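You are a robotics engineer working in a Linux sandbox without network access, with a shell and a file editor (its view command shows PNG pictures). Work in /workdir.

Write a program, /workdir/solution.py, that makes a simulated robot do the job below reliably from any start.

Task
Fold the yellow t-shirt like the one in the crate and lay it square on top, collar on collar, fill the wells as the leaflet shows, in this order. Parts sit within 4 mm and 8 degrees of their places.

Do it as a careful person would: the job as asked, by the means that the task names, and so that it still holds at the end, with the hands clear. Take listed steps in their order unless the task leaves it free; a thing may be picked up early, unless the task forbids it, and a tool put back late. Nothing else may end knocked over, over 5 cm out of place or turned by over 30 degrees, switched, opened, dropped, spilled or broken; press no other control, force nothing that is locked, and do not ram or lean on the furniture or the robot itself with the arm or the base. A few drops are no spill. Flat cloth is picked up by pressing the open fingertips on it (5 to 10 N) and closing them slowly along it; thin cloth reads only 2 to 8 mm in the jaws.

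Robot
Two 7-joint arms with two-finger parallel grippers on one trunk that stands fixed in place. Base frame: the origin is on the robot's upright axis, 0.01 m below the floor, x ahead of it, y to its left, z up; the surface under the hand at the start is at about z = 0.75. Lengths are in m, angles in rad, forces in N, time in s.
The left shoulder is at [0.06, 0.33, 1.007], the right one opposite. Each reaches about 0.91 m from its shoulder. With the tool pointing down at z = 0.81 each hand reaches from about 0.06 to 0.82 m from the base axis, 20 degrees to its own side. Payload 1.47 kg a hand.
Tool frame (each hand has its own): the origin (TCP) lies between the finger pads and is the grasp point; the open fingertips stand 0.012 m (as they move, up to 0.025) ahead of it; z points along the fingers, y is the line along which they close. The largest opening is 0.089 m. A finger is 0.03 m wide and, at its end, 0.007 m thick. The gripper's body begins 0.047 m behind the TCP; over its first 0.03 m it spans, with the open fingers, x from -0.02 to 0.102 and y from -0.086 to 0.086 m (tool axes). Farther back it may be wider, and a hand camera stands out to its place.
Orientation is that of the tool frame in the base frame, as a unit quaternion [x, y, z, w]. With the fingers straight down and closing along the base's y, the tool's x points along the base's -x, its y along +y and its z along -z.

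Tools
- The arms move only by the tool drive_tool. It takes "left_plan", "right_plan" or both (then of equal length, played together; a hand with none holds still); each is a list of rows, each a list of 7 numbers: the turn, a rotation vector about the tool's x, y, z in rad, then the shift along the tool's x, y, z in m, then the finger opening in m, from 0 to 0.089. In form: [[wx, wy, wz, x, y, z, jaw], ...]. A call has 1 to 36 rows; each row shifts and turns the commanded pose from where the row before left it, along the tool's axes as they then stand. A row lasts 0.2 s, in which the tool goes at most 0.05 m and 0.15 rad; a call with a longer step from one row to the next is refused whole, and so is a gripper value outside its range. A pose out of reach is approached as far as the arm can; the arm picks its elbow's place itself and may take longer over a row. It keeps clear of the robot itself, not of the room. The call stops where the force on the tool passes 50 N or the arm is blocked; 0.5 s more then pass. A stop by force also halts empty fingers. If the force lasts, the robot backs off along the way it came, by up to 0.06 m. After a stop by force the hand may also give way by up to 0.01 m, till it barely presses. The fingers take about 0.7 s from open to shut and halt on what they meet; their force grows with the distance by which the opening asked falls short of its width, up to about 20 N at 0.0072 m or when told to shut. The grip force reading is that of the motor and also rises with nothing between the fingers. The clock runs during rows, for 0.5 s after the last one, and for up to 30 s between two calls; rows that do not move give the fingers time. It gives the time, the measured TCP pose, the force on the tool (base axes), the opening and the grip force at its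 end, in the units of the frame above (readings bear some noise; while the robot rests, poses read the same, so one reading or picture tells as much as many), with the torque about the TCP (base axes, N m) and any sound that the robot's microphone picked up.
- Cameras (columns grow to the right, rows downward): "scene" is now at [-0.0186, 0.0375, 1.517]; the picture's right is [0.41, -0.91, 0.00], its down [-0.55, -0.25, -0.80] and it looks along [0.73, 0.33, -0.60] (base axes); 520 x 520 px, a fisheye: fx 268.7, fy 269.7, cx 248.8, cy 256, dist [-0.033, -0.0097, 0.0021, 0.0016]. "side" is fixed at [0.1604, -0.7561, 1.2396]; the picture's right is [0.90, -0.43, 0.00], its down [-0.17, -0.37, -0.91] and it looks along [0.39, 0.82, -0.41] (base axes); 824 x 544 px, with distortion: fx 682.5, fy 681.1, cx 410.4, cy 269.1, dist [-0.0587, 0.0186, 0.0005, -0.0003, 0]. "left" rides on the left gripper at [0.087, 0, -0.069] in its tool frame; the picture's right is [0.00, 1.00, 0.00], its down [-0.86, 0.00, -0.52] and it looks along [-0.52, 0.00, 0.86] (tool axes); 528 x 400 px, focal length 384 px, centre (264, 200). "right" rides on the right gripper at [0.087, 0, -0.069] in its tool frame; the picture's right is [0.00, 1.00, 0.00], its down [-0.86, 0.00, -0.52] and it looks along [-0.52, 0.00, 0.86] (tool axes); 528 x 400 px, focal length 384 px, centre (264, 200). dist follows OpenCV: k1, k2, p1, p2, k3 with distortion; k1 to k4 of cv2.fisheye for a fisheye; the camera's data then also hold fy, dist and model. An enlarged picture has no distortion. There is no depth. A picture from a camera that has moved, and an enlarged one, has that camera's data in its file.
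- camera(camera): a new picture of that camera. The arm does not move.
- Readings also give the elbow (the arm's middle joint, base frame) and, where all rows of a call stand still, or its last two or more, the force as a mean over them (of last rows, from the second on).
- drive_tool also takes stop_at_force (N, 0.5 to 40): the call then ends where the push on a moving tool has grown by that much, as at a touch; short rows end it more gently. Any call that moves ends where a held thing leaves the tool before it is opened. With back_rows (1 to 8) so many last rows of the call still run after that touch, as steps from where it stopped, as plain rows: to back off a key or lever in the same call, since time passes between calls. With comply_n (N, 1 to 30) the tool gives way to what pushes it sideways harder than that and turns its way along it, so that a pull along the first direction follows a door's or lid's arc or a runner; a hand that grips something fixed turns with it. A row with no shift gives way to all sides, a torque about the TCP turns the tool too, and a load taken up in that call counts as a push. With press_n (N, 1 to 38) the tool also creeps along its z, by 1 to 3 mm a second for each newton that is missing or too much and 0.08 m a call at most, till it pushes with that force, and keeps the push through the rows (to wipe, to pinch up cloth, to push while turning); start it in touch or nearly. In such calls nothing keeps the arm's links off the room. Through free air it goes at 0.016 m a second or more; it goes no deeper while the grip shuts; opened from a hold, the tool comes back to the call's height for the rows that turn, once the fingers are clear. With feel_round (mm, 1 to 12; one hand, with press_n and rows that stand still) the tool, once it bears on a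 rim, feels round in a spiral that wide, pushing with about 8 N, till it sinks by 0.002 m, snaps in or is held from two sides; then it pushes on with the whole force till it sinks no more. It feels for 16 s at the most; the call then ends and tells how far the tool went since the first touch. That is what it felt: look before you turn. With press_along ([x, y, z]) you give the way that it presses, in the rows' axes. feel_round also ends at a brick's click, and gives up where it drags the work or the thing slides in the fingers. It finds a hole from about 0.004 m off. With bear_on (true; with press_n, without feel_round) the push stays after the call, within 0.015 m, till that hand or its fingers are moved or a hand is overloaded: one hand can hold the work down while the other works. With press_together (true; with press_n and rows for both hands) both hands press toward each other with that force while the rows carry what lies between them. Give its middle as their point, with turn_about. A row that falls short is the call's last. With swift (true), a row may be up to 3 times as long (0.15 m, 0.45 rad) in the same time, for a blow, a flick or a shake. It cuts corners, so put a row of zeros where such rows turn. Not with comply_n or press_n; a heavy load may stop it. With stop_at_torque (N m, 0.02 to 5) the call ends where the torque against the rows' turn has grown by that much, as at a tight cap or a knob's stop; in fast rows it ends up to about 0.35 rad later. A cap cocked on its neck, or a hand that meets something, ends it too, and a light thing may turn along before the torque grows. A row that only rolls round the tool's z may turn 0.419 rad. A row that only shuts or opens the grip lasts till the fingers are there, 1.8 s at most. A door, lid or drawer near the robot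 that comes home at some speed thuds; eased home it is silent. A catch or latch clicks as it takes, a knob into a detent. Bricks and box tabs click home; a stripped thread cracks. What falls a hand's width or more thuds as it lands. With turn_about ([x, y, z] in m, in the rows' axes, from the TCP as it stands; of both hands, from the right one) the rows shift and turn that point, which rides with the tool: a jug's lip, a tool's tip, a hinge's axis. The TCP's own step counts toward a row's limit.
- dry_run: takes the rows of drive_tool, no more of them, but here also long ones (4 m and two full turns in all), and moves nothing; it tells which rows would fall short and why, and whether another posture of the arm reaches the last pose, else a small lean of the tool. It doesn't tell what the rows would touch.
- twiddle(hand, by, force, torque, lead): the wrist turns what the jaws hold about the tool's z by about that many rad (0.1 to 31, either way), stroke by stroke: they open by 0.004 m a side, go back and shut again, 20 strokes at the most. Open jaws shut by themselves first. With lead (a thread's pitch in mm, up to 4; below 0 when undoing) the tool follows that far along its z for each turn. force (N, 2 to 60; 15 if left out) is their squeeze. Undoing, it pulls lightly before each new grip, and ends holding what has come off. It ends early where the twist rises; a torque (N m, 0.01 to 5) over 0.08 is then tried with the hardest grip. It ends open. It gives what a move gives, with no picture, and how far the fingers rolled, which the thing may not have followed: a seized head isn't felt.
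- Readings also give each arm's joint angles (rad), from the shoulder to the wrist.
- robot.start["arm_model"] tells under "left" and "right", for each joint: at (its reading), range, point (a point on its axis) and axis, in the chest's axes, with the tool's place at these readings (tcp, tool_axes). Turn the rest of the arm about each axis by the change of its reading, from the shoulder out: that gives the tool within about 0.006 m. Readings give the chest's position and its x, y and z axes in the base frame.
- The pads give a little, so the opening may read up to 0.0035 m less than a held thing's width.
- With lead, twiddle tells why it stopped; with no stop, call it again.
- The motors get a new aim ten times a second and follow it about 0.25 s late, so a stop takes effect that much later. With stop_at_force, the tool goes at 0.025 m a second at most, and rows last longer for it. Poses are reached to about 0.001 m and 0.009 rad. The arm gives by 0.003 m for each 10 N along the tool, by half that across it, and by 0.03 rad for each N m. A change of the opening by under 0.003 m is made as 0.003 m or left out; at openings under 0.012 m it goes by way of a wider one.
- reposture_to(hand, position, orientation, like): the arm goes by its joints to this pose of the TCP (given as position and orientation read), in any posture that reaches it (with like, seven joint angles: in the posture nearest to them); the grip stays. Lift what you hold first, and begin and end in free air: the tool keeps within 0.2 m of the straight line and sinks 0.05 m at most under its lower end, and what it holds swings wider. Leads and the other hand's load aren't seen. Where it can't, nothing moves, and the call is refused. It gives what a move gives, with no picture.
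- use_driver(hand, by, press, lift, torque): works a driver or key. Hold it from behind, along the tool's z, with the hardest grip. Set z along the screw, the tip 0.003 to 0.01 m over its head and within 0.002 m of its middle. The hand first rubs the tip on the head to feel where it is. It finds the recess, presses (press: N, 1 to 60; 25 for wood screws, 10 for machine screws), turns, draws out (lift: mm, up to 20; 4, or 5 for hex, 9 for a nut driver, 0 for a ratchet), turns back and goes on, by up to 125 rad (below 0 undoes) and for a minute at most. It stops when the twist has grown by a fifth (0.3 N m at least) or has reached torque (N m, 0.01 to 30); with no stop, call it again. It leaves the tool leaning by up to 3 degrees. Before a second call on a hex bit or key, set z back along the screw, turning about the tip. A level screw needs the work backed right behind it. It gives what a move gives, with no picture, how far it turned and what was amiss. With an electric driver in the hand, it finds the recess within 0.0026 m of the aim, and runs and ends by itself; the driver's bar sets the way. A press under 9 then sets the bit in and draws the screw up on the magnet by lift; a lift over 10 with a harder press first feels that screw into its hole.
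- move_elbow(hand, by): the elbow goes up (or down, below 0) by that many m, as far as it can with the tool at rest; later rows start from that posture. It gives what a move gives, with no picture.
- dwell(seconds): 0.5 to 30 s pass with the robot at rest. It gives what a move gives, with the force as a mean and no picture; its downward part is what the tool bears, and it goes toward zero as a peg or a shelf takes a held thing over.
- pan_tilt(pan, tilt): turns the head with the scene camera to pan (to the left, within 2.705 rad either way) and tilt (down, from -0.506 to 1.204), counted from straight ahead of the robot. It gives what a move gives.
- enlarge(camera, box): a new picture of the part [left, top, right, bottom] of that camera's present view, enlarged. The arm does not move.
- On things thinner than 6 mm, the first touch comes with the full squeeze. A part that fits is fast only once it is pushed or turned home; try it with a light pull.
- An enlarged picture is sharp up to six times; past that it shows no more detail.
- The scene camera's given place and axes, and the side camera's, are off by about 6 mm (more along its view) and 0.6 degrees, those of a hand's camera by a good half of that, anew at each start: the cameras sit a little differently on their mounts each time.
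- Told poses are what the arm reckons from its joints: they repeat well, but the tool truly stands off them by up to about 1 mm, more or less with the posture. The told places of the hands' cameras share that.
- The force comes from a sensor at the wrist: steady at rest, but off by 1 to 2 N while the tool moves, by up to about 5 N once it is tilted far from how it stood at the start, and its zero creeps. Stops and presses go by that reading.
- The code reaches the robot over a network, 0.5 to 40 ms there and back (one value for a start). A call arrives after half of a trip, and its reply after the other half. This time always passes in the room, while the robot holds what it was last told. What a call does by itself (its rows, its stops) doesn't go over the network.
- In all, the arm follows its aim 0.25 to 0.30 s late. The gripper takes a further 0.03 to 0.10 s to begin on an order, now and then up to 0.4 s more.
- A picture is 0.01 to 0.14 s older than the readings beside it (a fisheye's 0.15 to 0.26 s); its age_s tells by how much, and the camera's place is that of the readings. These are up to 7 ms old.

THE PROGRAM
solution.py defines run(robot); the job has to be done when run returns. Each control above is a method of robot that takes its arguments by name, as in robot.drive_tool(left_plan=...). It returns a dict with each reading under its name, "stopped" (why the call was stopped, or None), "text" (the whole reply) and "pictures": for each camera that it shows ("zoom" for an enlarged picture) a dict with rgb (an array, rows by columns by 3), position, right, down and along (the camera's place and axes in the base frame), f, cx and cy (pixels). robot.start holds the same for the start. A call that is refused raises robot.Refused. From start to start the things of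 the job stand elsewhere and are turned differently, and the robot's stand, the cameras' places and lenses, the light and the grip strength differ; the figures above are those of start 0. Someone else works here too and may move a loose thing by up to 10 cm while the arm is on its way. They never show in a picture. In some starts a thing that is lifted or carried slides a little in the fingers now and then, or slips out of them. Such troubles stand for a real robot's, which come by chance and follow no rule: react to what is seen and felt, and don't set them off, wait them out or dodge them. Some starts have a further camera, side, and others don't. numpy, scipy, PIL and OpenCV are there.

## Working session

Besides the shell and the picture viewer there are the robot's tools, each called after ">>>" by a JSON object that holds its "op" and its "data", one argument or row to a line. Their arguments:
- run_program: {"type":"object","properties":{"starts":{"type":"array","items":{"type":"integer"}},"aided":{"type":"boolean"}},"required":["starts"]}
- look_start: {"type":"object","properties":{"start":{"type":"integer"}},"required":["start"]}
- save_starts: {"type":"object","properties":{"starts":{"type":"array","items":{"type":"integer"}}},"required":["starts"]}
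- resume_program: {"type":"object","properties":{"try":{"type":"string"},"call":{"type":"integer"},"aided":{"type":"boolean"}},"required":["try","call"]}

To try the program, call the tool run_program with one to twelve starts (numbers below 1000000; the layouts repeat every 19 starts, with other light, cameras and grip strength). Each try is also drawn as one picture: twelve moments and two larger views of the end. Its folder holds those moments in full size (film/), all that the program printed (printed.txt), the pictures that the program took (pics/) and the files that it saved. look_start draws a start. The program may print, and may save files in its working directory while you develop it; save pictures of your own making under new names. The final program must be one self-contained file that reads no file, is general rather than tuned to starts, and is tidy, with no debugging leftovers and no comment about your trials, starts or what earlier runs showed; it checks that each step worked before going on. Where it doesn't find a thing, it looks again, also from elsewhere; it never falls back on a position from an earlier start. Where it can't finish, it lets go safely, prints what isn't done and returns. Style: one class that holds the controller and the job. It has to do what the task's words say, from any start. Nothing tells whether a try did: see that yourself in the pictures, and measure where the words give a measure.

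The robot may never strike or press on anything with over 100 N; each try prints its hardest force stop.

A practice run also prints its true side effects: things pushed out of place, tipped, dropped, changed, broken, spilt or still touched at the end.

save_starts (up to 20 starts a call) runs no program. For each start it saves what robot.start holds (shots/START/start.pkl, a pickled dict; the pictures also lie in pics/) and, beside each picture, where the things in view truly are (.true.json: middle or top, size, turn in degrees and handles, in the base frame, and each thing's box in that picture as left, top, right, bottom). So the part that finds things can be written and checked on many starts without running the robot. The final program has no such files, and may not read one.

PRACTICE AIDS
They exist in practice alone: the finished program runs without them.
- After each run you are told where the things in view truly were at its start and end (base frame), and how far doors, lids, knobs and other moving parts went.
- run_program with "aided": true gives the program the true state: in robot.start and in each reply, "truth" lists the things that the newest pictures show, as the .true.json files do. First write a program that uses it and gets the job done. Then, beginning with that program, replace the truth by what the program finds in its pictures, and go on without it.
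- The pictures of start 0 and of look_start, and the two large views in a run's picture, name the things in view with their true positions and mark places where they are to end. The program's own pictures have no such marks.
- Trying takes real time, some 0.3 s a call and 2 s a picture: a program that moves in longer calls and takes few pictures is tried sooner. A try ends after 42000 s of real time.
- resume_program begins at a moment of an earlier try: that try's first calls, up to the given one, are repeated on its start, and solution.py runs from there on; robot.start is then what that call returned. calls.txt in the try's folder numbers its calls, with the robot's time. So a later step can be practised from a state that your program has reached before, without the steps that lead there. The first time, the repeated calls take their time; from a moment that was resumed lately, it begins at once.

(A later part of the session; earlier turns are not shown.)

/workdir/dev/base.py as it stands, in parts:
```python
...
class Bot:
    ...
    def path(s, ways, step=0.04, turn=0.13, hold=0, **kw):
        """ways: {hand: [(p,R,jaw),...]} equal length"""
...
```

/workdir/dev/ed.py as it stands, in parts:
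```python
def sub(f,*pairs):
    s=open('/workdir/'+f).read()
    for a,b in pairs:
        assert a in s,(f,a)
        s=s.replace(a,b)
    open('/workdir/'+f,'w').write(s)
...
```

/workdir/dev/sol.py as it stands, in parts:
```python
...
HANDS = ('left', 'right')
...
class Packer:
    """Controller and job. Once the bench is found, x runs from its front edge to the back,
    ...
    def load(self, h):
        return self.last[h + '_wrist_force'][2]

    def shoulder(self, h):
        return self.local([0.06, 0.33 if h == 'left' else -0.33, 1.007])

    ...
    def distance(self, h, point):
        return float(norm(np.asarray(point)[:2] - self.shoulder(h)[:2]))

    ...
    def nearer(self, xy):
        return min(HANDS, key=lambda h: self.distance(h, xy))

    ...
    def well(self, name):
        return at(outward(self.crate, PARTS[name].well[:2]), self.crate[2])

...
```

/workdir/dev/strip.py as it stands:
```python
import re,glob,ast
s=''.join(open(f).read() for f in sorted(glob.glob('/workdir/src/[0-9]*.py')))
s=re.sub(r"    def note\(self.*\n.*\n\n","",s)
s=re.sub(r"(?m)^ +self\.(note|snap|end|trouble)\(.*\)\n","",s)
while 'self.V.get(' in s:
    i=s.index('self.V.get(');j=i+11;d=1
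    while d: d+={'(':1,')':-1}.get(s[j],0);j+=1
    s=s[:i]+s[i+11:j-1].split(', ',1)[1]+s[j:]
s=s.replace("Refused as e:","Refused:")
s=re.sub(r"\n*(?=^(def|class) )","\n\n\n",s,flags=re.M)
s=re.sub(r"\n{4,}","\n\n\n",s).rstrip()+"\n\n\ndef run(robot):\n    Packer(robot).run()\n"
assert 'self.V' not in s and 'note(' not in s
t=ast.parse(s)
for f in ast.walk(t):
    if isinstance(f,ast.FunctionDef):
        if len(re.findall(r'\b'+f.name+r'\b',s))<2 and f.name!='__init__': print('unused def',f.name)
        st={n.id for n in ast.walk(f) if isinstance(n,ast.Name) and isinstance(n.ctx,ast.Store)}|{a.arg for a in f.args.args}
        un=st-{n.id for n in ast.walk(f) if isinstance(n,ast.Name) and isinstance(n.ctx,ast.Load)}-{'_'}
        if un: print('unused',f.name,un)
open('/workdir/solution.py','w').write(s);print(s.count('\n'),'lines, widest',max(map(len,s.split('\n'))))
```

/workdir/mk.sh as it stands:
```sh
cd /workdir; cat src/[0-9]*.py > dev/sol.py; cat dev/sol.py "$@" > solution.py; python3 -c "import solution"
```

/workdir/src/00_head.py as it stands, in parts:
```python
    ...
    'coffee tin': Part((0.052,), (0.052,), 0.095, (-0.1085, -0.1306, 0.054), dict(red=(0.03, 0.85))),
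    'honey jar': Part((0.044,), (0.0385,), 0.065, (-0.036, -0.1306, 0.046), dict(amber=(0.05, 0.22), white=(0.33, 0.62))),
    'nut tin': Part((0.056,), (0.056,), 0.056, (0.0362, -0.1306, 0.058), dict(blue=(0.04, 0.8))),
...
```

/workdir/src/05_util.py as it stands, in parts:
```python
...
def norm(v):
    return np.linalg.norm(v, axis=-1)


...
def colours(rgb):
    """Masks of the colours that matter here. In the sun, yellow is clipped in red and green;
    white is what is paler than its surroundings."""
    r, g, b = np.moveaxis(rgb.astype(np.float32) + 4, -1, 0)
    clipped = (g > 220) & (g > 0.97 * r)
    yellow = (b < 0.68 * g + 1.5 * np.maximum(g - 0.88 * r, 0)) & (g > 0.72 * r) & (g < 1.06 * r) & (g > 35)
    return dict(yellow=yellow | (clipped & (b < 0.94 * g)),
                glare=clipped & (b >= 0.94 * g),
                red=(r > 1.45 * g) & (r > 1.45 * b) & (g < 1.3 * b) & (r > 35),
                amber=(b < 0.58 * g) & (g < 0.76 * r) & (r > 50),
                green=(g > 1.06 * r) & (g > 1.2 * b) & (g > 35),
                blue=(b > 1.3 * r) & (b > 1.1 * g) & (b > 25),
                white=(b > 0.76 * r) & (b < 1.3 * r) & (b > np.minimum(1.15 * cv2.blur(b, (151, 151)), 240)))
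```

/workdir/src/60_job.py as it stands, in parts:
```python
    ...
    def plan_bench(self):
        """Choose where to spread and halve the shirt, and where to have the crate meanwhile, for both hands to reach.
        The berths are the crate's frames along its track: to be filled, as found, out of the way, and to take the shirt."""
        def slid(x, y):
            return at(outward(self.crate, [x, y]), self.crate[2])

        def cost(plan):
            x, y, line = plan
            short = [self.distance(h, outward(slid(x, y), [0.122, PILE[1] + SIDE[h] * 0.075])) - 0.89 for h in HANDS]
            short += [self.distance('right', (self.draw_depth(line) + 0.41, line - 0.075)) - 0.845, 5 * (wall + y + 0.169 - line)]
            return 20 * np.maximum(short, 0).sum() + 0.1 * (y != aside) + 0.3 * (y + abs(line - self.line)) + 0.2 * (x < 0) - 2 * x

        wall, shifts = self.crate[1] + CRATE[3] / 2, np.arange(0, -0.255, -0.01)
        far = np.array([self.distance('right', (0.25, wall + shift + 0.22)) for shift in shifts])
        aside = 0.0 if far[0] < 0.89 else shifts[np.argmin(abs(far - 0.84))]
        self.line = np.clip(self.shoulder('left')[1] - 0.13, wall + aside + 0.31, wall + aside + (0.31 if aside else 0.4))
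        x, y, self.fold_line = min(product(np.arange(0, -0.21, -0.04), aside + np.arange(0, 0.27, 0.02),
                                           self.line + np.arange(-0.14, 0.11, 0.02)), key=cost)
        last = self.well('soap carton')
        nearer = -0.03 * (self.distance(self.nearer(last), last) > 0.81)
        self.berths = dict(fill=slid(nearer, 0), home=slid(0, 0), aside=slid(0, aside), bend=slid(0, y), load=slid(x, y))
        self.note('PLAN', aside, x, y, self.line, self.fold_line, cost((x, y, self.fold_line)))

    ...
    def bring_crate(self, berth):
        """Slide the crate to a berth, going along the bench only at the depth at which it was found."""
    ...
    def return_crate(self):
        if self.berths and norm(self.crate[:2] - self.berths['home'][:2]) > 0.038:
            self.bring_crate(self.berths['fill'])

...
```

```bash
cd /workdir && cat src/30_parts.py; grep -n "def slide_crate" -A60 src/*.py | head -120
```

```text
    # ------------------------------------------------------------------ handling the parts and the crate

    def well(self, name):
        return at(outward(self.crate, PARTS[name].well[:2]), self.crate[2])

    def pile(self):
        return at(outward(self.crate, PILE[:2]), self.crate[2])

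    def standing(self, but=None):
        """Frame, footprint and height of each part."""
        return [(frame, PARTS[name].size, PARTS[name].height + FLOOR * (name in self.done))
                for name, frame in self.parts.items() if name != but]

    def obstacles(self, but=None):
        """Frame, footprint and height of everything on the bench."""
        things = [(self.crate, CRATE[2:], RIM), (self.pile(), np.add(PILE[2:], 0.02), PILE_TOP + 0.035 * ('shirt' in self.done))]
        if self.cloth is not None and but != 'shirt':
            things.append((*self.box(self.bench[self.cloth]), 0.08))
        return things + self.standing(but)

    def clearance(self, way, things):
        """The least distance between the gripper at a way point and the bench or these obstacles."""
        p, R, jaw = way
        hull = [(x, side * (jaw / 2 + y), z) for x in (-0.016, 0, 0.016) for side in (1, -1)
                for y, z in ((0, self.tip(jaw)), (0.008, self.tip(jaw)), (0.014, 0), (0.024, -0.022), (0.041, -0.047))]
        hull += [(x, y, z) for y in (-0.04, 0, 0.04)
                 for x, z in ((-0.02, -0.047), (0.04, -0.047), (0.102, -0.047), (0.115, -0.075), (-0.04, -0.08), (-0.045, -0.12))]
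        hull = p + R.apply(hull)
        return np.min([hull[:, 2]] + [np.maximum(beyond(frame, size, hull[:, :2]), hull[:, 2] - top) for frame, size, top in things])

    def grip_way(self, name, xy, base, yaw, lean, play):
        """The way point that has the fingers round the upper end of a part standing at xy."""
        part = PARTS[name]
        R = tool(yaw, lean)
        pads = self.tips_at(xy, base + max(part.height - 0.04, 0.029), R, part.size[-1])[0] + R.apply(UP * 0.006)
        return at(xy, pads[2]) - R.apply(UP * 0.006), R, min(part.size[-1] + play, WIDE)

    def plan_grip(self, name, goal, base):
        """The hand, the lean, and the tool's headings at a part and at its goal that suit best, or None."""
        plans, things = [], self.obstacles(name)
        for h in HANDS:
            for lean in np.arange(0, 1.1, 0.1):
                ends = []
                for frame, z, play in ((self.parts[name], 0.0, 0.022), (goal, base, 0.01)):
                    options = [(9.0, 0.0)]
                    for yaw in frame[2] + np.arange(0, 6.28, np.pi / (1 if len(PARTS[name].size) > 1 else 12)):
                        turn = abs(wrap(yaw - self.bearing(h, frame)))
                        way = self.grip_way(name, frame[:2], z, yaw, lean, play)
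                        if turn < 2.3 and self.stretch(h, *way[:2]) < WRIST_REACH - 0.008:
                            options.append((0.1 * turn + 150 * max(0.0, (0.001 if z else 0.008) - self.clearance(way, things)), yaw))
                    ends.append(min(options))
                plans.append((ends[0][0] + ends[1][0] + lean + self.distance(h, goal), h, lean, ends[0][1], ends[1][1]))
        return min(plans)[1:] if min(plans)[0] < 4 else None

    def confirm(self, name, shots, within):
        """The frame in which close pictures show a part, if that is near enough to where it was."""
        frame = self.find_top(name, shots, self.parts[name])
        if frame is None:
            self.ruled_out.append(self.parts[name])
        if frame is None or norm(frame[:2] - self.parts[name][:2]) > within:
            raise RuntimeError('the %s is not where it was' % name)
        return frame

    def pick(self, name, h, yaw, lean):
        """Close a hand on a part, after a last look from just above it."""
        p, R, _ = self.grip_way(name, self.parts[name][:2], 0.0, yaw, lean, 0.022)
        self.travel({h: (p + UP * 0.1, R, WIDE)})
        self.confirm(name, [self.picture(h)], 0.005)
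        self.grasp(name, h, p, R, PARTS[name].size[-1])

    def grasp(self, name, h, p, R, width):
        self.go(h, (p + UP * 0.045, R, width + 0.022))
        if self.go(h, (p, R, width + 0.022), stop_at_force=4) or not self.arrived(h, (p, R)):
            self.note('ROUND', self.pose(h)[0] - p, self.last[h + '_wrist_force'], self.last['stopped'])
            raise RuntimeError('the fingers do not get round the ' + name)
        self.go(h, (p, R, width + 0.006), (p, R, width - 0.005), rest=1)
        self.note('grip', name, h, R.apply(UP), self.width(h), self.last[h + '_grip_force'])
        if abs(self.width(h) - width) > 0.004:
            raise RuntimeError('the %s is not in the fingers' % name)
        self.holding.add(h)

    def route(self, name, h, start, goal):
        """Points, with heights, that take a part to its goal as low as may be within the reach of a hand."""
        vias = np.vstack([grid([0.03, -0.53], [0.42, 0.64], 0.02).reshape(-1, 2), (start + goal) / 2])
        vias = vias[norm(vias - self.shoulder(h)[:2]) <= max(0.72, self.distance(h, start), self.distance(h, goal))]
        share = np.linspace(0, 1, 60)[:, None, None]
        path = np.concatenate([start + share * (vias - start), vias + share * (goal - vias)])
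        room = norm(PARTS[name].size) / 2 + 0.015
        tops = np.max([(top + 0.006) * (beyond(frame, size, path) < room) for frame, size, top in self.obstacles(name)], 0)
        best = np.argmin(8 * tops.max(0) + norm(vias - start) + norm(vias - goal) + 0.01 * norm(vias - vias[-1]))
        path, tops = path[:, best], tops[:, best]
        steps = np.unique(np.cumsum(norm(np.diff(path, axis=0))) // 0.02, return_index=True)[1]
        return at(path, (tops - 2 * norm(path - path[:, None])).max(1) + 0.013)[[*steps, -1]]

    def carry(self, name, h, goal, yaws, lean, higher=0.0):
        start = self.parts[name][:2]
        path = self.route(name, h, start, goal[:2])
        ends = (self.bearing(h, xy) + wrap(yaw - self.bearing(h, xy)) for xy, yaw in zip((start, goal), yaws))
        self.go(h, *(self.grip_way(name, p[:2], p[2] + higher, yaw, lean, -0.005) for p, yaw in zip(path, np.linspace(*ends, len(path)))), step=0.03)

    def seat(self, name, h, goal, yaw, lean):
        """Lower the held part into its well; where it meets the edge, try again a little to the side."""
        def way(offset, z):
            return self.grip_way(name, goal[:2] + offset, z, yaw, lean, -0.005)

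        def height():
            return self.pose(h)[0][2] - way(0, 0.0)[0][2]

        rings = [0.0014 * ring * ray(yaw + np.pi * (i // 2 / (3 * ring) + i % 2 + 1)) for ring in (1, 2) for i in range(6 * ring)]
        jams = 0
        for offset in [np.zeros(2)] + rings:
            self.go(h, way(offset, STRIP + 0.006), rest=1)
            if not self.go(h, way(offset, STRIP - 0.007), step=0.0012, stop_at_force=2.5) or height() < STRIP - 0.004:
                self.go(h, way(offset, FLOOR - 0.003), step=0.002, stop_at_force=7)
                self.note('seated', offset, height(), self.last[h + '_wrist_force'])
                if height() < STRIP - 0.009:
                    return True
                jams += 1
            blocked = height() > STRIP + 0.003
            self.note('rim', offset, height())
            self.go(h, way(offset, max(height(), STRIP) + 0.006))
            if blocked or jams == 3:
                break
        return False

    def release(self, h, play):
        self.holding.discard(h)
        self.go(h, self.shifted(h, 0, min(self.width(h) + play, WIDE)), rest=1)
        self.go(h, self.shifted(h, UP * 0.06), step=0.03, slack=np.inf)

    def set_down(self, name, h, goal, way):
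        p, R, jaw = way
        self.go(h, (p + UP * 0.018, R, jaw), step=0.03)
        self.go(h, (p - UP * 0.005, R, jaw), step=0.002, stop_at_force=3)
        self.parts[name] = goal
        self.release(h, 0.014)

    def awkwardness(self, h, way, things):
        """How badly a way point suits an arm, for its reach, the turn of its wrist and the room round the gripper."""
        p, R, _ = way
        ahead = (p - R.apply(UP * WRIST) - self.shoulder(h))[:2] @ ray(self.bearing(h, p))
        turn = abs(self.yaw_of(h, p, R) - self.bearing(h, p))
        short = self.stretch(h, p, R) - WRIST_REACH + 0.01, 0.18 - ahead, turn - 2.7, 0.002 - self.clearance(way, things)
        return 150 * np.maximum(short, 0).sum() + 0.03 * turn ** 2 + 1 + R.apply(UP)[2] + abs(R.apply([0, 1, 0])[2])

    def plan_recovery(self, name, middle, turn, goal):
        """The hand, the width to grip, and way points to take a fallen part and to put it down at a goal:
        upright or, if the arm cannot turn it so far, on its side."""
        part, things, plans = PARTS[name], self.obstacles(name), []

        def way(middle, turn, yaw, lean, width):
            R, up = turn * tool(yaw, lean), max(part.height / 2 - 0.03, 0.004) * np.clip(4 * np.cos(lean) + 0.7, 0, 1)
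            return middle + turn.apply(UP * up) - R.apply(UP * 0.006), R, width + 0.02

        for h, lean, across in product(HANDS, np.arange(-2.4, 2.5, 0.12), range(len(part.size))):
            width, depth = part.size[across - 1], part.size[across]
            takes, puts = [], []
            for yaw, lift in product(np.arange(0, 6.28, np.pi / (1 if len(part.size) > 1 else 24)), (0, 0.005, 0.01, 0.014)):
                take = way(middle + UP * lift, turn, yaw + across * np.pi / 2, lean, width)
                if take[1].apply(UP)[2] < -0.35:
                    takes.append((self.awkwardness(h, take, things) + 40 * lift, take))
            for yaw, tipped in product(self.bearing(h, goal) + np.arange(-2.4, 2.5, 0.3), (0, 0.13, 0.26, np.pi / 2)):
                z = (part.height * np.cos(tipped) + depth * np.sin(tipped)) / 2
                put = way(at(goal[:2], z), tilt(-tipped * np.sign(lean), yaw), yaw, lean, width)
                if put[1].apply(UP)[2] < -0.35:
                    lengthwise = (tipped > 1) * abs(np.cos(yaw - self.bearing(h, goal)))
                    puts.append((self.awkwardness(h, put, things) + min(2 * tipped, 1.5) + lengthwise, put))
            if takes and puts:
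                (cost, take), (more, put) = (min(options, key=lambda option: option[0]) for options in (takes, puts))
                plans.append((cost + more, h, width, take, put))
        cost, *plan = min(plans, key=lambda plan: plan[0])
        self.note('RECOVER', cost, plan[0], plan[2][1].apply(UP), plan[3][1].apply(UP), (plan[3][1] * plan[2][1].inv() * turn).apply(UP), goal)
        if cost > 4:
            raise RuntimeError('there is no way to grip the ' + name)
        return plan

    def recover(self, name, middle, turn):
        """Take a part from however it lies or stands and set it upright on a free spot."""
        self.parts[name] = at(middle[:2], heading(turn.apply([1, 0, 0])))
        foot, upright = middle - UP * PARTS[name].height / 2, turn.apply(UP)[2] > 0.99
        if upright and norm(foot - at(self.well(name)[:2], FLOOR)) < 0.004:
            self.done.append(name)
        elif not upright or foot[2] > 0.006 or beyond(self.crate, CRATE[2:], foot[:2]) < 0:
            goal = self.free_spot(name, (0.05, middle[1]))
            h, width, (p, R, _), (q, S, _) = self.plan_recovery(name, middle, turn, goal)
            self.travel({h: (p + UP * 0.1, R, WIDE)})
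            self.grasp(name, h, p, R, width)
            self.go(h, self.shifted(h, UP * 0.09), step=0.02)
            self.travel({h: (q + UP * 0.03, S, self.jaw[h])})
            self.set_down(name, h, goal, (q, S, self.jaw[h]))
            if (S * R.inv() * turn).apply(UP)[2] < 0.5:
                raise RuntimeError('the %s still lies on its side' % name)

    def intrusion(self, name, points):
        """How far a part standing at these points reaches into the room that the shirt and the crate need."""
        rooms = [(np.array([0.3, self.line + 0.06, 0.0]), (0.8, 0.88))]
        for a, b in pairwise(self.berths.values()):
            rooms += [(frame, np.add(CRATE[2:], 0.016)) for frame in np.linspace(a, b, 4)[1:] if norm(a - b) > 0]
        return norm(PARTS[name].size) / 2 - np.min([beyond(frame, size, points) for frame, size in rooms], 0)

    def free_spot(self, name, near, lasting=True):
        """A place on the bench for a part that is clear of everything and, if it is to last, of the work to come."""
        spots = grid([0.05, -0.53], [0.36, 0.74], 0.01).reshape(-1, 2)
        room = np.min([beyond(frame, size, spots) for frame, size, _ in self.obstacles(name)], 0)
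        cost = norm(spots - near) - 30 * np.minimum(room, 0.062)
        cost += 100 * np.maximum(self.intrusion(name, spots), -0.01) if lasting and 'shirt' not in self.done else 0.0
        cost += 10 * np.min([[max(0.78, self.distance(h, spot), self.distance(h, self.parts[name])) for spot in spots] for h in HANDS], 0)
        return at(spots[cost.argmin()], 0.0)

    def plan_move(self, name, goal, base):
        """Like plan_grip; where no grip serves both ends, the part is first set down between the arms."""
        if self.plan_grip(name, goal, base) is None:
            between = self.free_spot(name, (0.05, np.mean([self.shoulder(h)[1] for h in HANDS])), lasting=False)
            if self.plan_grip(name, between, 0.0):
                self.move_part(name, between)
        plan = self.plan_grip(name, goal, base)
        if plan is None:
            raise RuntimeError('there is no way to grip the ' + name)
        return plan

    def move_part(self, name, goal=None):
        """One attempt to take a part to a place on the bench or, without one, into its well."""
        base = FLOOR if goal is None else 0.0
        h = self.plan_move(name, self.well(name) if base else goal, base)[0]
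        if base:
            goal = self.locate_well(name, h)
        views = [self.look(h, self.parts[name][:2], 0.27, turn, 0.25, PARTS[name].height) for turn in (1.2, -1.2)]
        self.parts[name] = self.confirm(name, views, 0.03)
        h, lean, *yaws = self.plan_move(name, goal, base)
        frame = self.parts[name]
        self.pick(name, h, yaws[0], lean)
        self.carry(name, h, goal, yaws, lean)
        if not base:
            return self.set_down(name, h, goal, self.grip_way(name, goal[:2], 0.0, yaws[1], lean, -0.005))
        if not self.seat(name, h, goal, yaws[1], lean):
            self.parts[name] = goal
            self.put_back(name, h, frame, yaws, lean)
            raise RuntimeError('the %s does not go into its well' % name)
        self.release(h, 0.011)

    def put_back(self, name, h, frame, yaws, lean):
        """Take the held part back to the bench: away from its edge, as it may hang askew, or else to its former frame."""
        spot = self.free_spot(name, outward(self.crate, [-0.1, -0.25]))
        if self.awkwardness(h, self.grip_way(name, spot[:2], 0.0, yaws[1], lean, 0.014), self.obstacles(name)) < 1:
            frame, yaws = spot, (yaws[1], yaws[1])
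        self.carry(name, h, frame, yaws[::-1], lean, 0.015)
        self.set_down(name, h, frame, self.grip_way(name, frame[:2], 0.0, yaws[0], lean, -0.005))

    def locate_well(self, name, h):
        for _ in range(2):
            shots = [self.look(h, self.well(name)[:2], 0.3, turn, 0.0, STRIP) for turn in (1.2, -1.2)]
            empty = [other for other in PARTS if other not in self.done][:2]
            wells = outline(*((*np.subtract(PARTS[other].well[:2], PARTS[name].well[:2]), *PARTS[other].well[2:]) for other in empty))
            frame, score = next(self.matches(shots, {STRIP: wells}, self.well(name), 0.01, cell=0.0007))
            self.note('well', name, frame - self.well(name), score)
            if score > 0.35:
                self.crate = self.crate + frame - self.well(name)
                return frame
            self.locate_crate()
        raise RuntimeError('the well of the %s does not show' % name)

    def sits(self, name):
        """Whether a part is seen to stand on the floor of its well."""
        well = self.well(name)
        shots = [self.look(self.nearer(well), well[:2], 0.27, turn, slant, FLOOR + PARTS[name].height) for turn, slant in ((0.6, 0), (0, 0.6))]
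        frame = self.find_top(name, shots, well, FLOOR)
        self.note('sits', name, None if frame is None else frame - well)
        return frame is not None and norm(frame[:2] - well[:2]) < 0.005

    def wall_grip(self, h, place, yaw, frames):
        """Way points that have a hand on a place of the crate's wall with the crate in each of these frames, or None."""
        for lean in np.arange(0, 1.0, 0.05):
            ways = [self.tips_at(outward(frame, place), 0.013, tool(frame[2] + yaw, lean), 0.0) for frame in frames]
            if max(self.stretch(h, *way[:2]) for way in ways) < WRIST_REACH - 0.008:
                return ways if min(self.clearance((p, R, 0.024), self.standing()) for p, R, _ in ways) > 0.004 else None
        return None

    def crate_grip(self, goal):
        """The hand on the wall, and way points from where the crate is toward a goal, as far as the hands reach."""
        hole, way = PARTS['coffee tin'].well, goal - self.crate
        near, left = np.add(CRATE[2:], CRATE_INSIDE[2:]) / [-4, 4]
        for share in np.arange(1, min(0.9, 0.03 / norm(way[:2])), -0.1):
            frames = self.crate, self.crate + share * way
            ways = dict(left=self.wall_grip('left', (hole[0], left), 0.0, frames),
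                        right=[self.tips_at(outward(frame, hole[:2]), 0.014, tool(frame[2]), 0.026) for frame in frames])
            reached = ways['left'] and max(self.stretch('right', *pin[:2]) for pin in ways['right']) < WRIST_REACH
            if reached and 'coffee tin' not in self.done:
                return 'left', ways
        for y, h in product((-0.02, 0.03, -0.06, 0.08, 0.13), HANDS):
            grip = ((0.0, left), 0.0) if abs(way[1]) > 0.5 * abs(way[0]) else ((near, y), -OUTWARD[h])
            ways = self.wall_grip(h, *grip, (self.crate, self.crate + min(1.0, 0.07 / norm(way[:2])) * way))
            if ways:
                return h, {h: ways}
        raise RuntimeError('the crate is out of reach')

    def slide_crate(self, goal):
        """Slide the crate to a frame, with one hand on its wall and, if they can, the fingers of the other in an empty well."""
        for _ in range(7):
            if norm(self.crate[:2] - goal[:2]) < 0.012:
                return
            h, ways = self.crate_grip(goal)
            self.travel({k: (w[0][0] + UP * 0.035, w[0][1], 0.024 if k == h else 0.014) for k, w in ways.items()})
            if self.move({k: [(*w[0][:2], self.jaw[k])] for k, w in ways.items()}, 0.004, stop_at_force=5):
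                raise RuntimeError('the fingers do not get a hold on the crate')
            self.move({k: w[:1] for k, w in ways.items()}, rest=1)
            if not 0.004 < self.width(h) < 0.012:
                raise RuntimeError("the crate's wall is not in the fingers")
            stuck = self.move({k: w[1:] for k, w in ways.items()}, stop_at_force=18)
            self.note('slid', self.crate, stuck, [self.last[k + '_wrist_force'] for k in ways])
            self.move({k: [self.shifted(k, UP * z, 0.022) for z in (0, 0, 0.05)] for k in ways}, 0.03)
            self.crate = self.crate + at((self.pose(h)[0] - ways[h][0][0])[:2], 0.0)
            self.locate_crate()
            if stuck:
                break
        raise RuntimeError('the crate does not slide')
src/30_parts.py:297:    def slide_crate(self, goal):
src/30_parts.py-298-        """Slide the crate to a frame, with one hand on its wall and, if they can, the fingers of the other in an empty well."""
src/30_parts.py-299-        for _ in range(7):
src/30_parts.py-300-            if norm(self.crate[:2] - goal[:2]) < 0.012:
src/30_parts.py-301-                return
src/30_parts.py-302-            h, ways = self.crate_grip(goal)
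src/30_parts.py-303-            self.travel({k: (w[0][0] + UP * 0.035, w[0][1], 0.024 if k == h else 0.014) for k, w in ways.items()})
src/30_parts.py-304-            if self.move({k: [(*w[0][:2], self.jaw[k])] for k, w in ways.items()}, 0.004, stop_at_force=5):
src/30_parts.py-305-                raise RuntimeError('the fingers do not get a hold on the crate')
src/30_parts.py-306-            self.move({k: w[:1] for k, w in ways.items()}, rest=1)
src/30_parts.py-307-            if not 0.004 < self.width(h) < 0.012:
src/30_parts.py-308-                raise RuntimeError("the crate's wall is not in the fingers")
src/30_parts.py-309-            stuck = self.move({k: w[1:] for k, w in ways.items()}, stop_at_force=18)
src/30_parts.py-310-            self.note('slid', self.crate, stuck, [self.last[k + '_wrist_force'] for k in ways])
src/30_parts.py-311-            self.move({k: [self.shifted(k, UP * z, 0.022) for z in (0, 0, 0.05)] for k in ways}, 0.03)
src/30_parts.py-312-            self.crate = self.crate + at((self.pose(h)[0] - ways[h][0][0])[:2], 0.0)
src/30_parts.py-313-            self.locate_crate()
src/30_parts.py-314-            if stuck:
src/30_parts.py-315-                break
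src/30_parts.py-316-        raise RuntimeError('the crate does not slide')
```

```bash
cd /workdir && ls -d runs/065* 2>/dev/null || ls; d=$(ls -d */065*7072* | head -1); echo $d; grep -n "PLAN\|Stopped\|Trying\|shoulder\|SHOULD" $d/log.txt $d/printed.txt | head -40; cat dev/d8.py dev/hooks.py dev/tail.py
```

```text
runs/065_start3063
runs/065_start7015
runs/065_start7034
runs/065_start7053
runs/065_start7072
runs/065_start7091
runs/065_start7110
runs/065_start7129
runs/065_start7072
runs/065_start7072/log.txt:1:[90] PLAN -0.25 -0.2 -0.21 0.0571 -0.0429 2.0776
runs/065_start7072/log.txt:229:Trying again: the left arm falls short
runs/065_start7072/log.txt:252:Trying again: there is no way to grip the soap carton
runs/065_start7072/log.txt:264:Trying again: there is no way to grip the soap carton
runs/065_start7072/log.txt:276:Trying again: there is no way to grip the soap carton
runs/065_start7072/log.txt:288:Trying again: there is no way to grip the soap carton
runs/065_start7072/log.txt:300:Trying again: there is no way to grip the soap carton
runs/065_start7072/log.txt:312:Trying again: there is no way to grip the soap carton
runs/065_start7072/log.txt:324:Trying again: there is no way to grip the soap carton
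runs/065_start7072/log.txt:336:Trying again: there is no way to grip the soap carton
runs/065_start7072/log.txt:348:Trying again: there is no way to grip the soap carton
runs/065_start7072/log.txt:360:Trying again: there is no way to grip the soap carton
runs/065_start7072/log.txt:372:Trying again: there is no way to grip the soap carton
runs/065_start7072/log.txt:384:Trying again: there is no way to grip the soap carton
runs/065_start7072/log.txt:398:Stopped: there is no way to grip the soap carton

def run(robot):
    b = Dev(robot)
    b.V = dict(rounds=10, tries=3)
    b.run()

import os, pickle, time, traceback, sys
START = int(os.getcwd().split('start')[-1].split('_')[0]) if 'start' in os.getcwd() else -1
class Dev(Packer):
    V = {}; count = 0; t0 = time.time()
    def snap(self, name):
        r = self.robot.camera(camera='scene'); self.count += 1
        cv2.imwrite('c%02d_%s.png' % (self.count, name), r['pictures']['scene']['rgb'][..., ::-1])
        self.tell(name, r)
        if name == 'mid': self.dump(name)
    def tell(self, name, r):
        for t in r.get('truth') or []:
            if t['name'] == 'yellow t-shirt':
                self.keys = self.local(t['own_corners'] + [t['neck']])
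                self.note('TRUE', name, '%.0fmin' % ((time.time() - self.t0) / 60), np.round(1000 * self.keys).astype(int).tolist(), t['lies_open'], 'top', t['top_z'] - self.origin[2])
                if name == 'end': self.note('BOXTRUE', np.round(1000 * inward(self.pile(), self.local(t['corners'] + [t['neck']])[:, :2])).astype(int).tolist())
    def dump(self, name):
        pickle.dump({k: v for k, v in self.__dict__.items() if k not in ('robot', 'bench', 'last')}, open('o%02d_%s.pkl' % (self.count, name), 'wb'))
    def restore(self, f):
        self.__dict__.update(pickle.load(open('/workdir/runs/' + f, 'rb')))
        self.model = self.model or pickle.load(open('/workdir/shots/0/start.pkl', 'rb'))['arm_model']
    def end(self, name='end'):
        self.count += 1; self.tell(name, self.robot.camera(camera=self.shots[0]['hand'])); self.dump(name)
    def observe(self, *a, **k):
        P = super().observe(*a, **k); self.end('obs')
        return P
    def trouble(self):
        print('   AT', [(f.name, f.lineno) for f in traceback.extract_tb(sys.exc_info()[2])]); self.snap('trouble')
        for t in self.robot.camera(camera='right').get('truth', []) + self.robot.camera(camera='left').get('truth', []):
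            if t['name'] in self.parts and norm(self.local(t['centre'])[:2] - self.parts[t['name']][:2]) > 0.004: self.note('MOVED', t['name'], self.local(t['centre']), self.parts[t['name']], t['tilt'])
    def work(self):
        try: super().work()
        except Exception: print('   AT', [(f.name, f.lineno) for f in traceback.extract_tb(sys.exc_info()[2])]); self.snap('trouble'); raise
_run = run
def run(robot):
    import sys, traceback
    out = sys.stdout
    sys.stdout = open('log.txt', 'w')
    try:
        _run(robot)
    except Exception:
        traceback.print_exc(file=sys.stdout); print(repr(sys.exc_info()[1]), file=out)
    finally:
        sys.stdout.close(); sys.stdout = out
```

```bash
cd /workdir && cat > tmp/q.py <<'E'
import sys,pickle,glob,numpy as np
sys.path.insert(0,'dev'); import sol
from sol import *
for d in sorted(glob.glob('runs/065_start*')):
    fs=sorted(glob.glob(d+'/o*.pkl'))
    if not fs: continue
    P=Packer.__new__(Packer); P.__dict__.update(pickle.load(open(fs[0],'rb')))
    try:
        home=P.berths['home']; P.crate=home; w=P.well('soap carton')
        print(d, {h:(np.round(P.shoulder(h),3).tolist(), round(P.distance(h,w),3)) for h in HANDS}, np.round(w,3), np.round(P.berths['load'],3))
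    except Exception as e: print(d,repr(e))
E
python tmp/q.py; grep -n "def shoulder" -A14 src/10_motion.py; sed -n 215,252p runs/065_start7072/log.txt | cut -c1-200
```

```text
runs/065_start3063 {'left': ([-0.223, 0.248, 0.261], 0.837), 'right': ([-0.645, -0.26, 0.261], 1.039)} [ 0.393 -0.318 -0.001] [ 0.083 -0.437 -0.001]
runs/065_start7015 {'left': ([-0.224, 0.248, 0.264], 0.837), 'right': ([-0.644, -0.261, 0.264], 1.039)} [ 0.394 -0.316  0.005] [ 0.085 -0.437  0.005]
runs/065_start7034 {'left': ([-0.449, 0.462, 0.272], 1.151), 'right': ([-0.389, -0.196, 0.272], 0.792)} [ 0.393 -0.322 -0.004] [ 0.245 -0.01  -0.004]
runs/065_start7053 {'left': ([-0.744, 0.337, 0.276], 1.314), 'right': ([-0.237, -0.086, 0.276], 0.673)} [ 0.393 -0.324 -0.001] [ 0.083  0.047 -0.001]
runs/065_start7072 {'left': ([-0.223, 0.345, 0.275], 0.905), 'right': ([-0.644, -0.163, 0.275], 1.048)} [ 0.392 -0.319 -0.002] [ 0.082 -0.398 -0.002]
runs/065_start7091 {'left': ([-0.224, 0.252, 0.264], 0.837), 'right': ([-0.645, -0.256, 0.264], 1.039)} [ 0.393 -0.314 -0.003] [ 0.083 -0.433 -0.003]
runs/065_start7110 {'left': ([-0.222, 0.245, 0.262], 0.834), 'right': ([-0.646, -0.261, 0.262], 1.039)} [ 0.391 -0.32   0.005] [ 0.083 -0.441  0.005]
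runs/065_start7129 {'left': ([-0.223, 0.245, 0.269], 0.837), 'right': ([-0.644, -0.264, 0.269], 1.039)} [ 0.394 -0.32   0.002] [ 0.085 -0.44   0.002]
46:    def shoulder(self, h):
47-        return self.local([0.06, 0.33 if h == 'left' else -0.33, 1.007])
48-
49-    def bearing(self, h, point):
50-        return heading(np.asarray(point)[:2] - self.shoulder(h)[:2])
51-
52-    def distance(self, h, point):
53-        return float(norm(np.asarray(point)[:2] - self.shoulder(h)[:2]))
54-
55-    def depth(self, h, y, reach):
56-        """How far along a line across the bench a hand gets with this reach."""
57-        x, dy = self.shoulder(h)[:2] - [0, y]
58-        return x + np.sqrt(max(0.0, reach ** 2 - dy ** 2))
59-
60-    def stretch(self, h, p, R):
[1601] top nut tin 0.7437
[1604] top nut tin 0.79
[1610] grip nut tin left [ 0.6929  0.1857 -0.6967] 0.056 16.9
[1621] SHORT left [ 0.2864 -0.3156  0.1098] [ 0.2899 -0.1956  0.1372] [0.271, 1.278, 0.08, 0.414, 2.499, -0.822, -2.316] time: 1620.6
left_position: [0.8002, 0.2412, 0.8692]
left_orientation: [0.913, 0.124, 0.386, -0.054]
left_wrist_force: [-0.9, 0.4, -1.6]
left_mean force: [-0.91, 0.44, -1.62]
left_ft_torque: [-0.05, -0.15, -0.06]
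left_grip_width: 0.056
left_grip_force: 16.4
left_joint angles: [0.271, 1.278, 0.08, 0.414, 2.499, -0.822, -2.316]
left_elbow: [0.344, 0.247, 1.042]
right_position: [0.3753, -0.5032, 1.06
Trying again: the left arm falls short
   AT [('persist', 1667), ('fill_wells', 1737), ('move_part', 958), ('carry', 825), ('go', 296), ('move', 292)]
[1621] TRUE trouble 75min [[355, -92, 41], [386, -204, 47], [237, -130, 35], [228, -177, 46], [353, -146, 36]] 0.28 top 0.065
[1621] MOVED nut tin [ 0.2948 -0.1973  0.112 ] [0.2905 0.6003 0.    ] 1
[1621] MOVED nut tin [ 0.2948 -0.1973  0.112 ] [0.2905 0.6003 0.    ] 1
[1646] top coffee tin 0.6784
[1646] sits coffee tin [ 0.0007 -0.0017  0.0006]
[1653] top honey jar 0.7912
[1653] sits honey jar [ 0.001  -0.0004  0.0006]
[1753] FALLEN nut tin [ 0.294 -0.193  0.04 ] 0.2144 [ 0.2962 -0.1965  0.0696] [0.0449 0.0325 0.9985]
[1753] RECOVER 0.5084 left [ 0.1488 -0.1711 -0.974 ] [ 0.1584 -0.1772 -0.9713] [0. 0. 1.] [0.05 0.04 0.  ]
[1769] grip nut tin left [ 0.1488 -0.1711 -0.974 ] 0.0553 16.7
[1791] well nut tin [-0.0001 -0.0007  0.    ] 0.7504
[1806] top nut tin 0.8302
[1808] top nut tin 0.8326
[1813] grip nut tin left [ 0.4555 -0.4555 -0.7648] 0.0553 19.1
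[1825] seated [0. 0.] 0.0078 [-1.0, 0.1, 1.4]
[1829] REFUSED left it found no way there; nothing moved [-2.468, -1.241, 2.157, 0.916, 1.107, 0.663, -0.262] [ 0.3951  0.8517 -0.1325  1.0396 -0.3728  0.7683  0.9357]
[1838] top nut tin 0.6739
[1838] sits nut tin [ 0.0002 -0.0007  0.0006]
[1852] top soap carton 0.8313
[1856] top soap carton 0.8188
[1862] grip soap carton left [ 0. -0. -1.] 0.028 16.8
Trying again: there is no way to grip the soap carton
```

```bash
cd /workdir && cat > tmp/e.py <<'E'
import sys; sys.path.insert(0,'dev')
from ed import *
sub('src/00_head.py',("dict(amber=(0.05, 0.22), white=(0.33, 0.62))","dict(amber=(0.05, 0.22), cream=(0.33, 0.62))"))
sub('src/05_util.py',("    white is what is paler than its surroundings.","    cream and white are what is paler than its surroundings."),
("                white=(b > 0.76","                cream=(g > 0.84 * r) & (b > 0.6 * r) & (b < 1.1 * r) & (g > np.minimum(1.1 * cv2.blur(g, (151, 151)), 240)),\n                white=(b > 0.76"))
sub('src/60_job.py',("""        nearer = -0.03 * (self.distance(self.nearer(last), last) > 0.81)
        self.berths = dict(fill=slid(nearer, 0), home""","""        span = self.shoulder(self.nearer(last))[:2] - last[:2]
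        fill = slid(-0.03 * (norm(span) > 0.81), np.clip(span[1], -0.1, 0.1) * (norm(span) > 0.87))
        self.berths = dict(fill=fill, home"""),
("""> 0.038:
            self.bring_crate(self.berths['fill'])""","""> 0.038:
            self.bring_crate(self.berths['home'])"""))
E
python tmp/e.py; grep -n "white" src/*.py; cat src/24_fit.py
```

```text
src/00_head.py:37:    'soap carton': Part((0.05, 0.028), (0.05, 0.028), 0.07, (0.1093, -0.1306, 0.052, 0.03), dict(white=(0.05, 0.95)))}
src/05_util.py:74:    cream and white are what is paler than its surroundings."""
src/05_util.py:85:                white=(b > 0.76 * r) & (b < 1.3 * r) & (b > np.minimum(1.15 * cv2.blur(b, (151, 151)), 240)))

    def edge_map(self, shots, XY, z):
        """The edges that the pictures show at height z, as vectors at twice their angle."""
        total, count = 0.0, 0.0
        for shot in shots:
            image = cv2.GaussianBlur(shot['rgb'].astype(np.float32), (0, 0), 0.5)
            image = cv2.GaussianBlur(lightness(self.sample(shot, image, at(XY, z))), (0, 0), 0.7)
            edge = ((np.gradient(image, axis=0) + 1j * np.gradient(image, axis=1)) ** 2).mean(-1)
            seen = cv2.erode(self.sample(shot, self.unhidden(shot), at(XY, z)), disc(3)) > 0.99
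            total = total + seen * edge / (abs(edge) + 0.06 * np.sqrt(abs(edge)) + 1e-9)
            count = count + seen
        return np.dstack([total.real, total.imag]).astype(np.float32) / np.maximum(count, 1, dtype=np.float32)[..., None]

    def matches(self, shots, levels, guess, span, turns=(0.0,), cell=0.001):
        """Frames near guess in which outlines, {height: outline}, lie on edges, best first, with scores up to 1."""
        extent = int(max(norm(points).max() for points, _ in levels.values()) / cell) + 2
        reach = (extent + 4) * cell + np.asarray(span)
        XY = grid(guess[:2] - reach, guess[:2] + reach, cell)
        levels = [(self.edge_map(shots, XY, z), *shape) for z, shape in levels.items()]

        def everywhere(turn, edges, points, normals):
            kernel = np.zeros((2 * extent + 1, 2 * extent + 1, 2), np.float32)
            index = np.round(outward(np.array([extent, extent, turn]), points / cell)).astype(int)
            np.add.at(kernel, tuple(index.T), ray(2 * (normals + turn)) / len(points))
            return sum(cv2.filter2D(edges[..., k], -1, kernel[..., k], borderType=cv2.BORDER_CONSTANT) for k in (0, 1))

        def around(places, turn, edges, points, normals):
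            index = (places[:, None] + outward(np.array([0, 0, turn]), points) - XY[0, 0]) / cell
            found = cv2.remap(edges, index[..., ::-1].astype(np.float32), None, cv2.INTER_CUBIC)
            return (found * ray(2 * (normals + turn))).sum(-1).mean(-1)

        table = np.array([np.mean([everywhere(guess[2] + turn, *level) for level in levels], 0) for turn in turns])
        table[:, (abs(XY - guess[:2]) > span).any(-1)] = -1
        while table.max() > -1:
            k, i, j = np.unravel_index(table.argmax(), table.shape)
            table[:, norm(XY - XY[i, j]) < 0.012] = -1
            places = XY[i, j] + grid([-1.5, -1.5], [1.6, 1.6], 0.15).reshape(-1, 2) * cell
            fine = guess[2] + turns[k] + (np.linspace(-1, 1, 15) * (turns[1] - turns[0]) if len(turns) > 1 else np.zeros(1))
            scores = np.array([np.mean([around(places, turn, *level) for level in levels], 0) for turn in fine])
            k, i = np.unravel_index(scores.argmax(), scores.shape)
            yield np.array([*places[i], fine[k]]), scores.max()

    def tops(self, name, shots, near, span, base=0.0):
        """Frames in which the pictures show the top of a part standing at height base, best first, with their scores."""
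        part = PARTS[name]
        turns = np.arange(0, np.pi, 0.1) if len(part.size) > 1 else (0.0,)
        return self.matches(shots, {base + part.height: outline((0, 0, *part.top))}, at(near[:2], 0.0), span, turns)

    def find_top(self, name, shots, near, base=0.0):
        frame, score = next(self.tops(name, shots, near, 0.02, base))
        self.note('top', name, score)
        return frame if score > 0.4 else None

    def layers(self, name, shots):
        """Each picture with what tells a part in it: brightness, what is not hidden, and the masks of its colours."""
        return [(shot, cv2.GaussianBlur(np.dstack([lightness(shot['rgb']), self.unhidden(shot),
                                                   *map(colours(shot['rgb']).get, LEAVES | PARTS[name].bands)]), (0, 0), 0.7))
                for shot in shots]

    def likeness(self, name, layers, middles, turns, blur):
        """How well a part in each of many poses fits the edges and the colours of the pictures."""
        part, axes, tally = PARTS[name], turns.as_matrix(), 0.0
        ring, normals, top, _ = (a[::2] for size in (part.size, part.top) for a in outline((0, 0, *size)))
        posts, half = ring if len(part.size) == 1 else np.sign(ring) * part.size / 2, part.height / 2
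        for shot, image in layers:
            def seen(points):
                return self.sample(shot, image, middles[:, None] + points @ axes.swapaxes(1, 2))

            eye = (self.camera(shot)[0] - middles)[:, None] @ axes
            facing = np.maximum(((eye[..., :2] - ring) * ray(normals)).sum(-1) / norm(eye), 0)
            aside = (eye[..., 0] * posts[:, 1] - eye[..., 1] * posts[:, 0]) / norm(eye[..., :2] - posts)
            sides = at(posts[np.stack([aside.argmin(1), aside.argmax(1)] * 12, 1)], np.linspace(-0.9, 0.6, 24) * half)
            edge = np.concatenate([sides, at(ring, -half) + 0 * eye, at(top, half) + 0 * eye], 1)
            shown = np.concatenate([facing >= 0, (facing > 0) | (eye[..., 2] < -half), (facing > 0) | (eye[..., 2] > half)], 1)
            across = np.cross(edge - eye, np.concatenate([[UP] * 24, *[at(ray(normals + np.pi / 2), 0.0)] * 2]))
            outer, inner = (seen(edge + side * blur * across / norm(across)[..., None]) for side in (1, -1))
            terms = [(1 - 0.25 / (0.25 + norm((outer - inner)[..., :3])), shown * (outer[..., 3] * inner[..., 3] > 0.98))]
            for k, band in enumerate((LEAVES | part.bands).values()):
                wall = seen(at(np.tile(ring, (5, 1)), np.linspace(*band, 5).repeat(24) * part.height - half))
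                terms.append((wall[..., 4 + k], wall[..., 3] * np.tile(facing, 5)))
            if len(part.size) > 1:      # a carton's ends have the colour of its sides
                end = seen(at(0.6 * top, half) * np.where(UP, np.sign(eye), 1))
                terms[-1] = np.concatenate([terms[-1], (end[..., -1], end[..., 3] * abs(eye[..., 2]) / norm(eye))], -1)
            tally = tally + np.array([((value * weight).sum(1), weight.sum(1) + 0.5) for value, weight in terms])
        edges, leaves, *tints = tally[:, 0] / tally[:, 1]
        enough = np.minimum(tally[0, 1] / 100, 1)
        return enough * edges ** 3 * (1 + leaves) * np.exp(np.log(np.add(tints, 0.03)).mean(0))

    def find_standing(self, name, shots, near, span, barred):
        """The likeliest frame of a part standing on the bench outside the barred shapes, and whether that is sure."""
        tops = (top for top in self.tops(name, shots, near, span) if all(beyond(*shape, top[0][:2]) > 0 for shape in barred))
        frames, scores = map(np.array, zip(*islice(tops, 12)))
        scores *= self.likeness(name, self.layers(name, shots), at(frames[:, :2], PARTS[name].height / 2),
                                Rotation.from_rotvec(frames[:, 2:] * UP), 0.003)
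        return frames[scores.argmax()], scores.max() > (0.022 if len(PARTS[name].size) == 1 else 0.095)

    def fit_part(self, name, shots, near):
        """How well a part fits the pictures near a point, however it lies, with its middle and its turn."""
        layers, chance, found = self.layers(name, shots), np.random.default_rng(0), {}
        for tipped in (0.0, 0.9, np.pi / 2):
            middles = near + chance.normal(0, [0.008, 0.008, 0.015], (1000, 3))
            turns = Rotation.from_euler('zxz', chance.normal([0, tipped, 0], [9, 0.15, 9], (1000, 3)))
            for spread in np.geomspace(0.005, 0.0004, 16):
                scores = self.likeness(name, layers, middles, turns, 0.0015 + spread) * (turns.apply(UP)[:, 2] > -0.6)
                best = np.argsort(-scores)[:30].repeat(8)
                found[tipped] = scores[best[0]], middles[best[0]], turns[best[0]]
                flips = Rotation.from_euler('zx', np.pi * (chance.random((len(best), 2)) < 0.1) * [0.5, 1])
                middles = middles[best] + chance.normal(0, 0.8 * spread, (len(best), 3))
                turns = turns[best] * flips * Rotation.from_rotvec(chance.normal(0, 30 * spread, (len(best), 3)))
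        return max(found.values(), key=lambda fit: fit[0])

    def sightings(self, name, shots):
        """Points over the bench at which all pictures that show them have a part's colours, likeliest first."""
        XY = grid([0.0, -0.62], [0.5, 0.7], 0.007)
        places = np.concatenate([at(XY, z) for z in np.arange(0.02, 0.1, 0.01)])
        total, count = 0.0, 0.0
        for shot in shots:
            masks = colours(cv2.GaussianBlur(shot['rgb'], (0, 0), 1.0))
            spread = 0.015 * shot['f'] / self.camera(shot)[0][2]
            tint = np.mean([np.log(cv2.GaussianBlur(masks[colour].astype(np.float32), (0, 0), spread) + 0.001) for colour in PARTS[name].bands], 0)
            seen = self.sample(shot, self.unhidden(shot), places) > 0.99
            total, count = total + seen * self.sample(shot, tint, places), count + seen
        tint = np.where(count > 2, np.exp(total / np.maximum(count, 1)), 0.0).ravel()
        places, least = places.reshape(-1, 3), max(0.015, 0.3 * tint.max())
        while tint.max() > least:
            yield places[tint.argmax()]
            tint[norm(places - places[tint.argmax()]) < 0.05] = 0
```

```bash
cd /workdir && sh mk.sh && python dev/strip.py && cp solution.py tmp/clean066.py && wc solution.py && grep -n "note\|self.V\b\|trouble()" solution.py; diff tmp/clean064.py solution.py
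```

```text
1728 lines, widest 149
 1728 12299 98912 solution.py
35c35
<     'honey jar': Part((0.044,), (0.0385,), 0.065, (-0.036, -0.1306, 0.046), dict(amber=(0.05, 0.22), white=(0.33, 0.62))),
---
>     'honey jar': Part((0.044,), (0.0385,), 0.065, (-0.036, -0.1306, 0.046), dict(amber=(0.05, 0.22), cream=(0.33, 0.62))),
115c115
<     white is what is paler than its surroundings."""
---
>     cream and white are what is paler than its surroundings."""
124a125
>                 cream=(g > 0.84 * r) & (b > 0.6 * r) & (b < 1.1 * r) & (g > np.minimum(1.1 * cv2.blur(g, (151, 151)), 240)),
1545,1546c1546,1547
<         aside = np.clip(-0.013 - self.bow(), -0.017, 0.022)
<         stops = [(at(outward(hem, [x - gathered, aside]), hem[2]), z, 0) for x, z in ((-0.021, 0.06), (0.004, 0.02))]
---
>         aside = np.clip(-0.008 - 0.8 * self.bow(), -0.012, 0.022)
>         stops = [(at(outward(hem, [x - gathered, aside]), hem[2]), z, 0) for x, z in ((-0.01, 0.06), (0.015, 0.02))]
1551c1552,1559
<         self.find_packet()
---
> 
>     def draw_packet_near(self):
>         """Where the right hand would not reach the corner of its fold, slide the folded shirt nearer and straighter."""
>         for _ in range(3):
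>             frame = self.find_packet()
>             if self.distance('right', outward(frame, [-0.1, -0.07])) < 0.77:
>                 break
>             self.slide_cloth(outward(frame, [-0.03, 0]), np.array([0.135, self.fold_line + 0.01]), -frame[2])
1652,1653c1660,1662
<         nearer = -0.03 * (self.distance(self.nearer(last), last) > 0.81)
<         self.berths = dict(fill=slid(nearer, 0), home=slid(0, 0), aside=slid(0, aside), bend=slid(0, y), load=slid(x, y))
---
>         span = self.shoulder(self.nearer(last))[:2] - last[:2]
>         fill = slid(-0.03 * (norm(span) > 0.81), np.clip(span[1], -0.1, 0.1) * (norm(span) > 0.87))
>         self.berths = dict(fill=fill, home=slid(0, 0), aside=slid(0, aside), bend=slid(0, y), load=slid(x, y))
1671a1681
>             self.draw_packet_near()
1688c1698
<             self.bring_crate(self.berths['fill'])
---
>             self.bring_crate(self.berths['home'])
```

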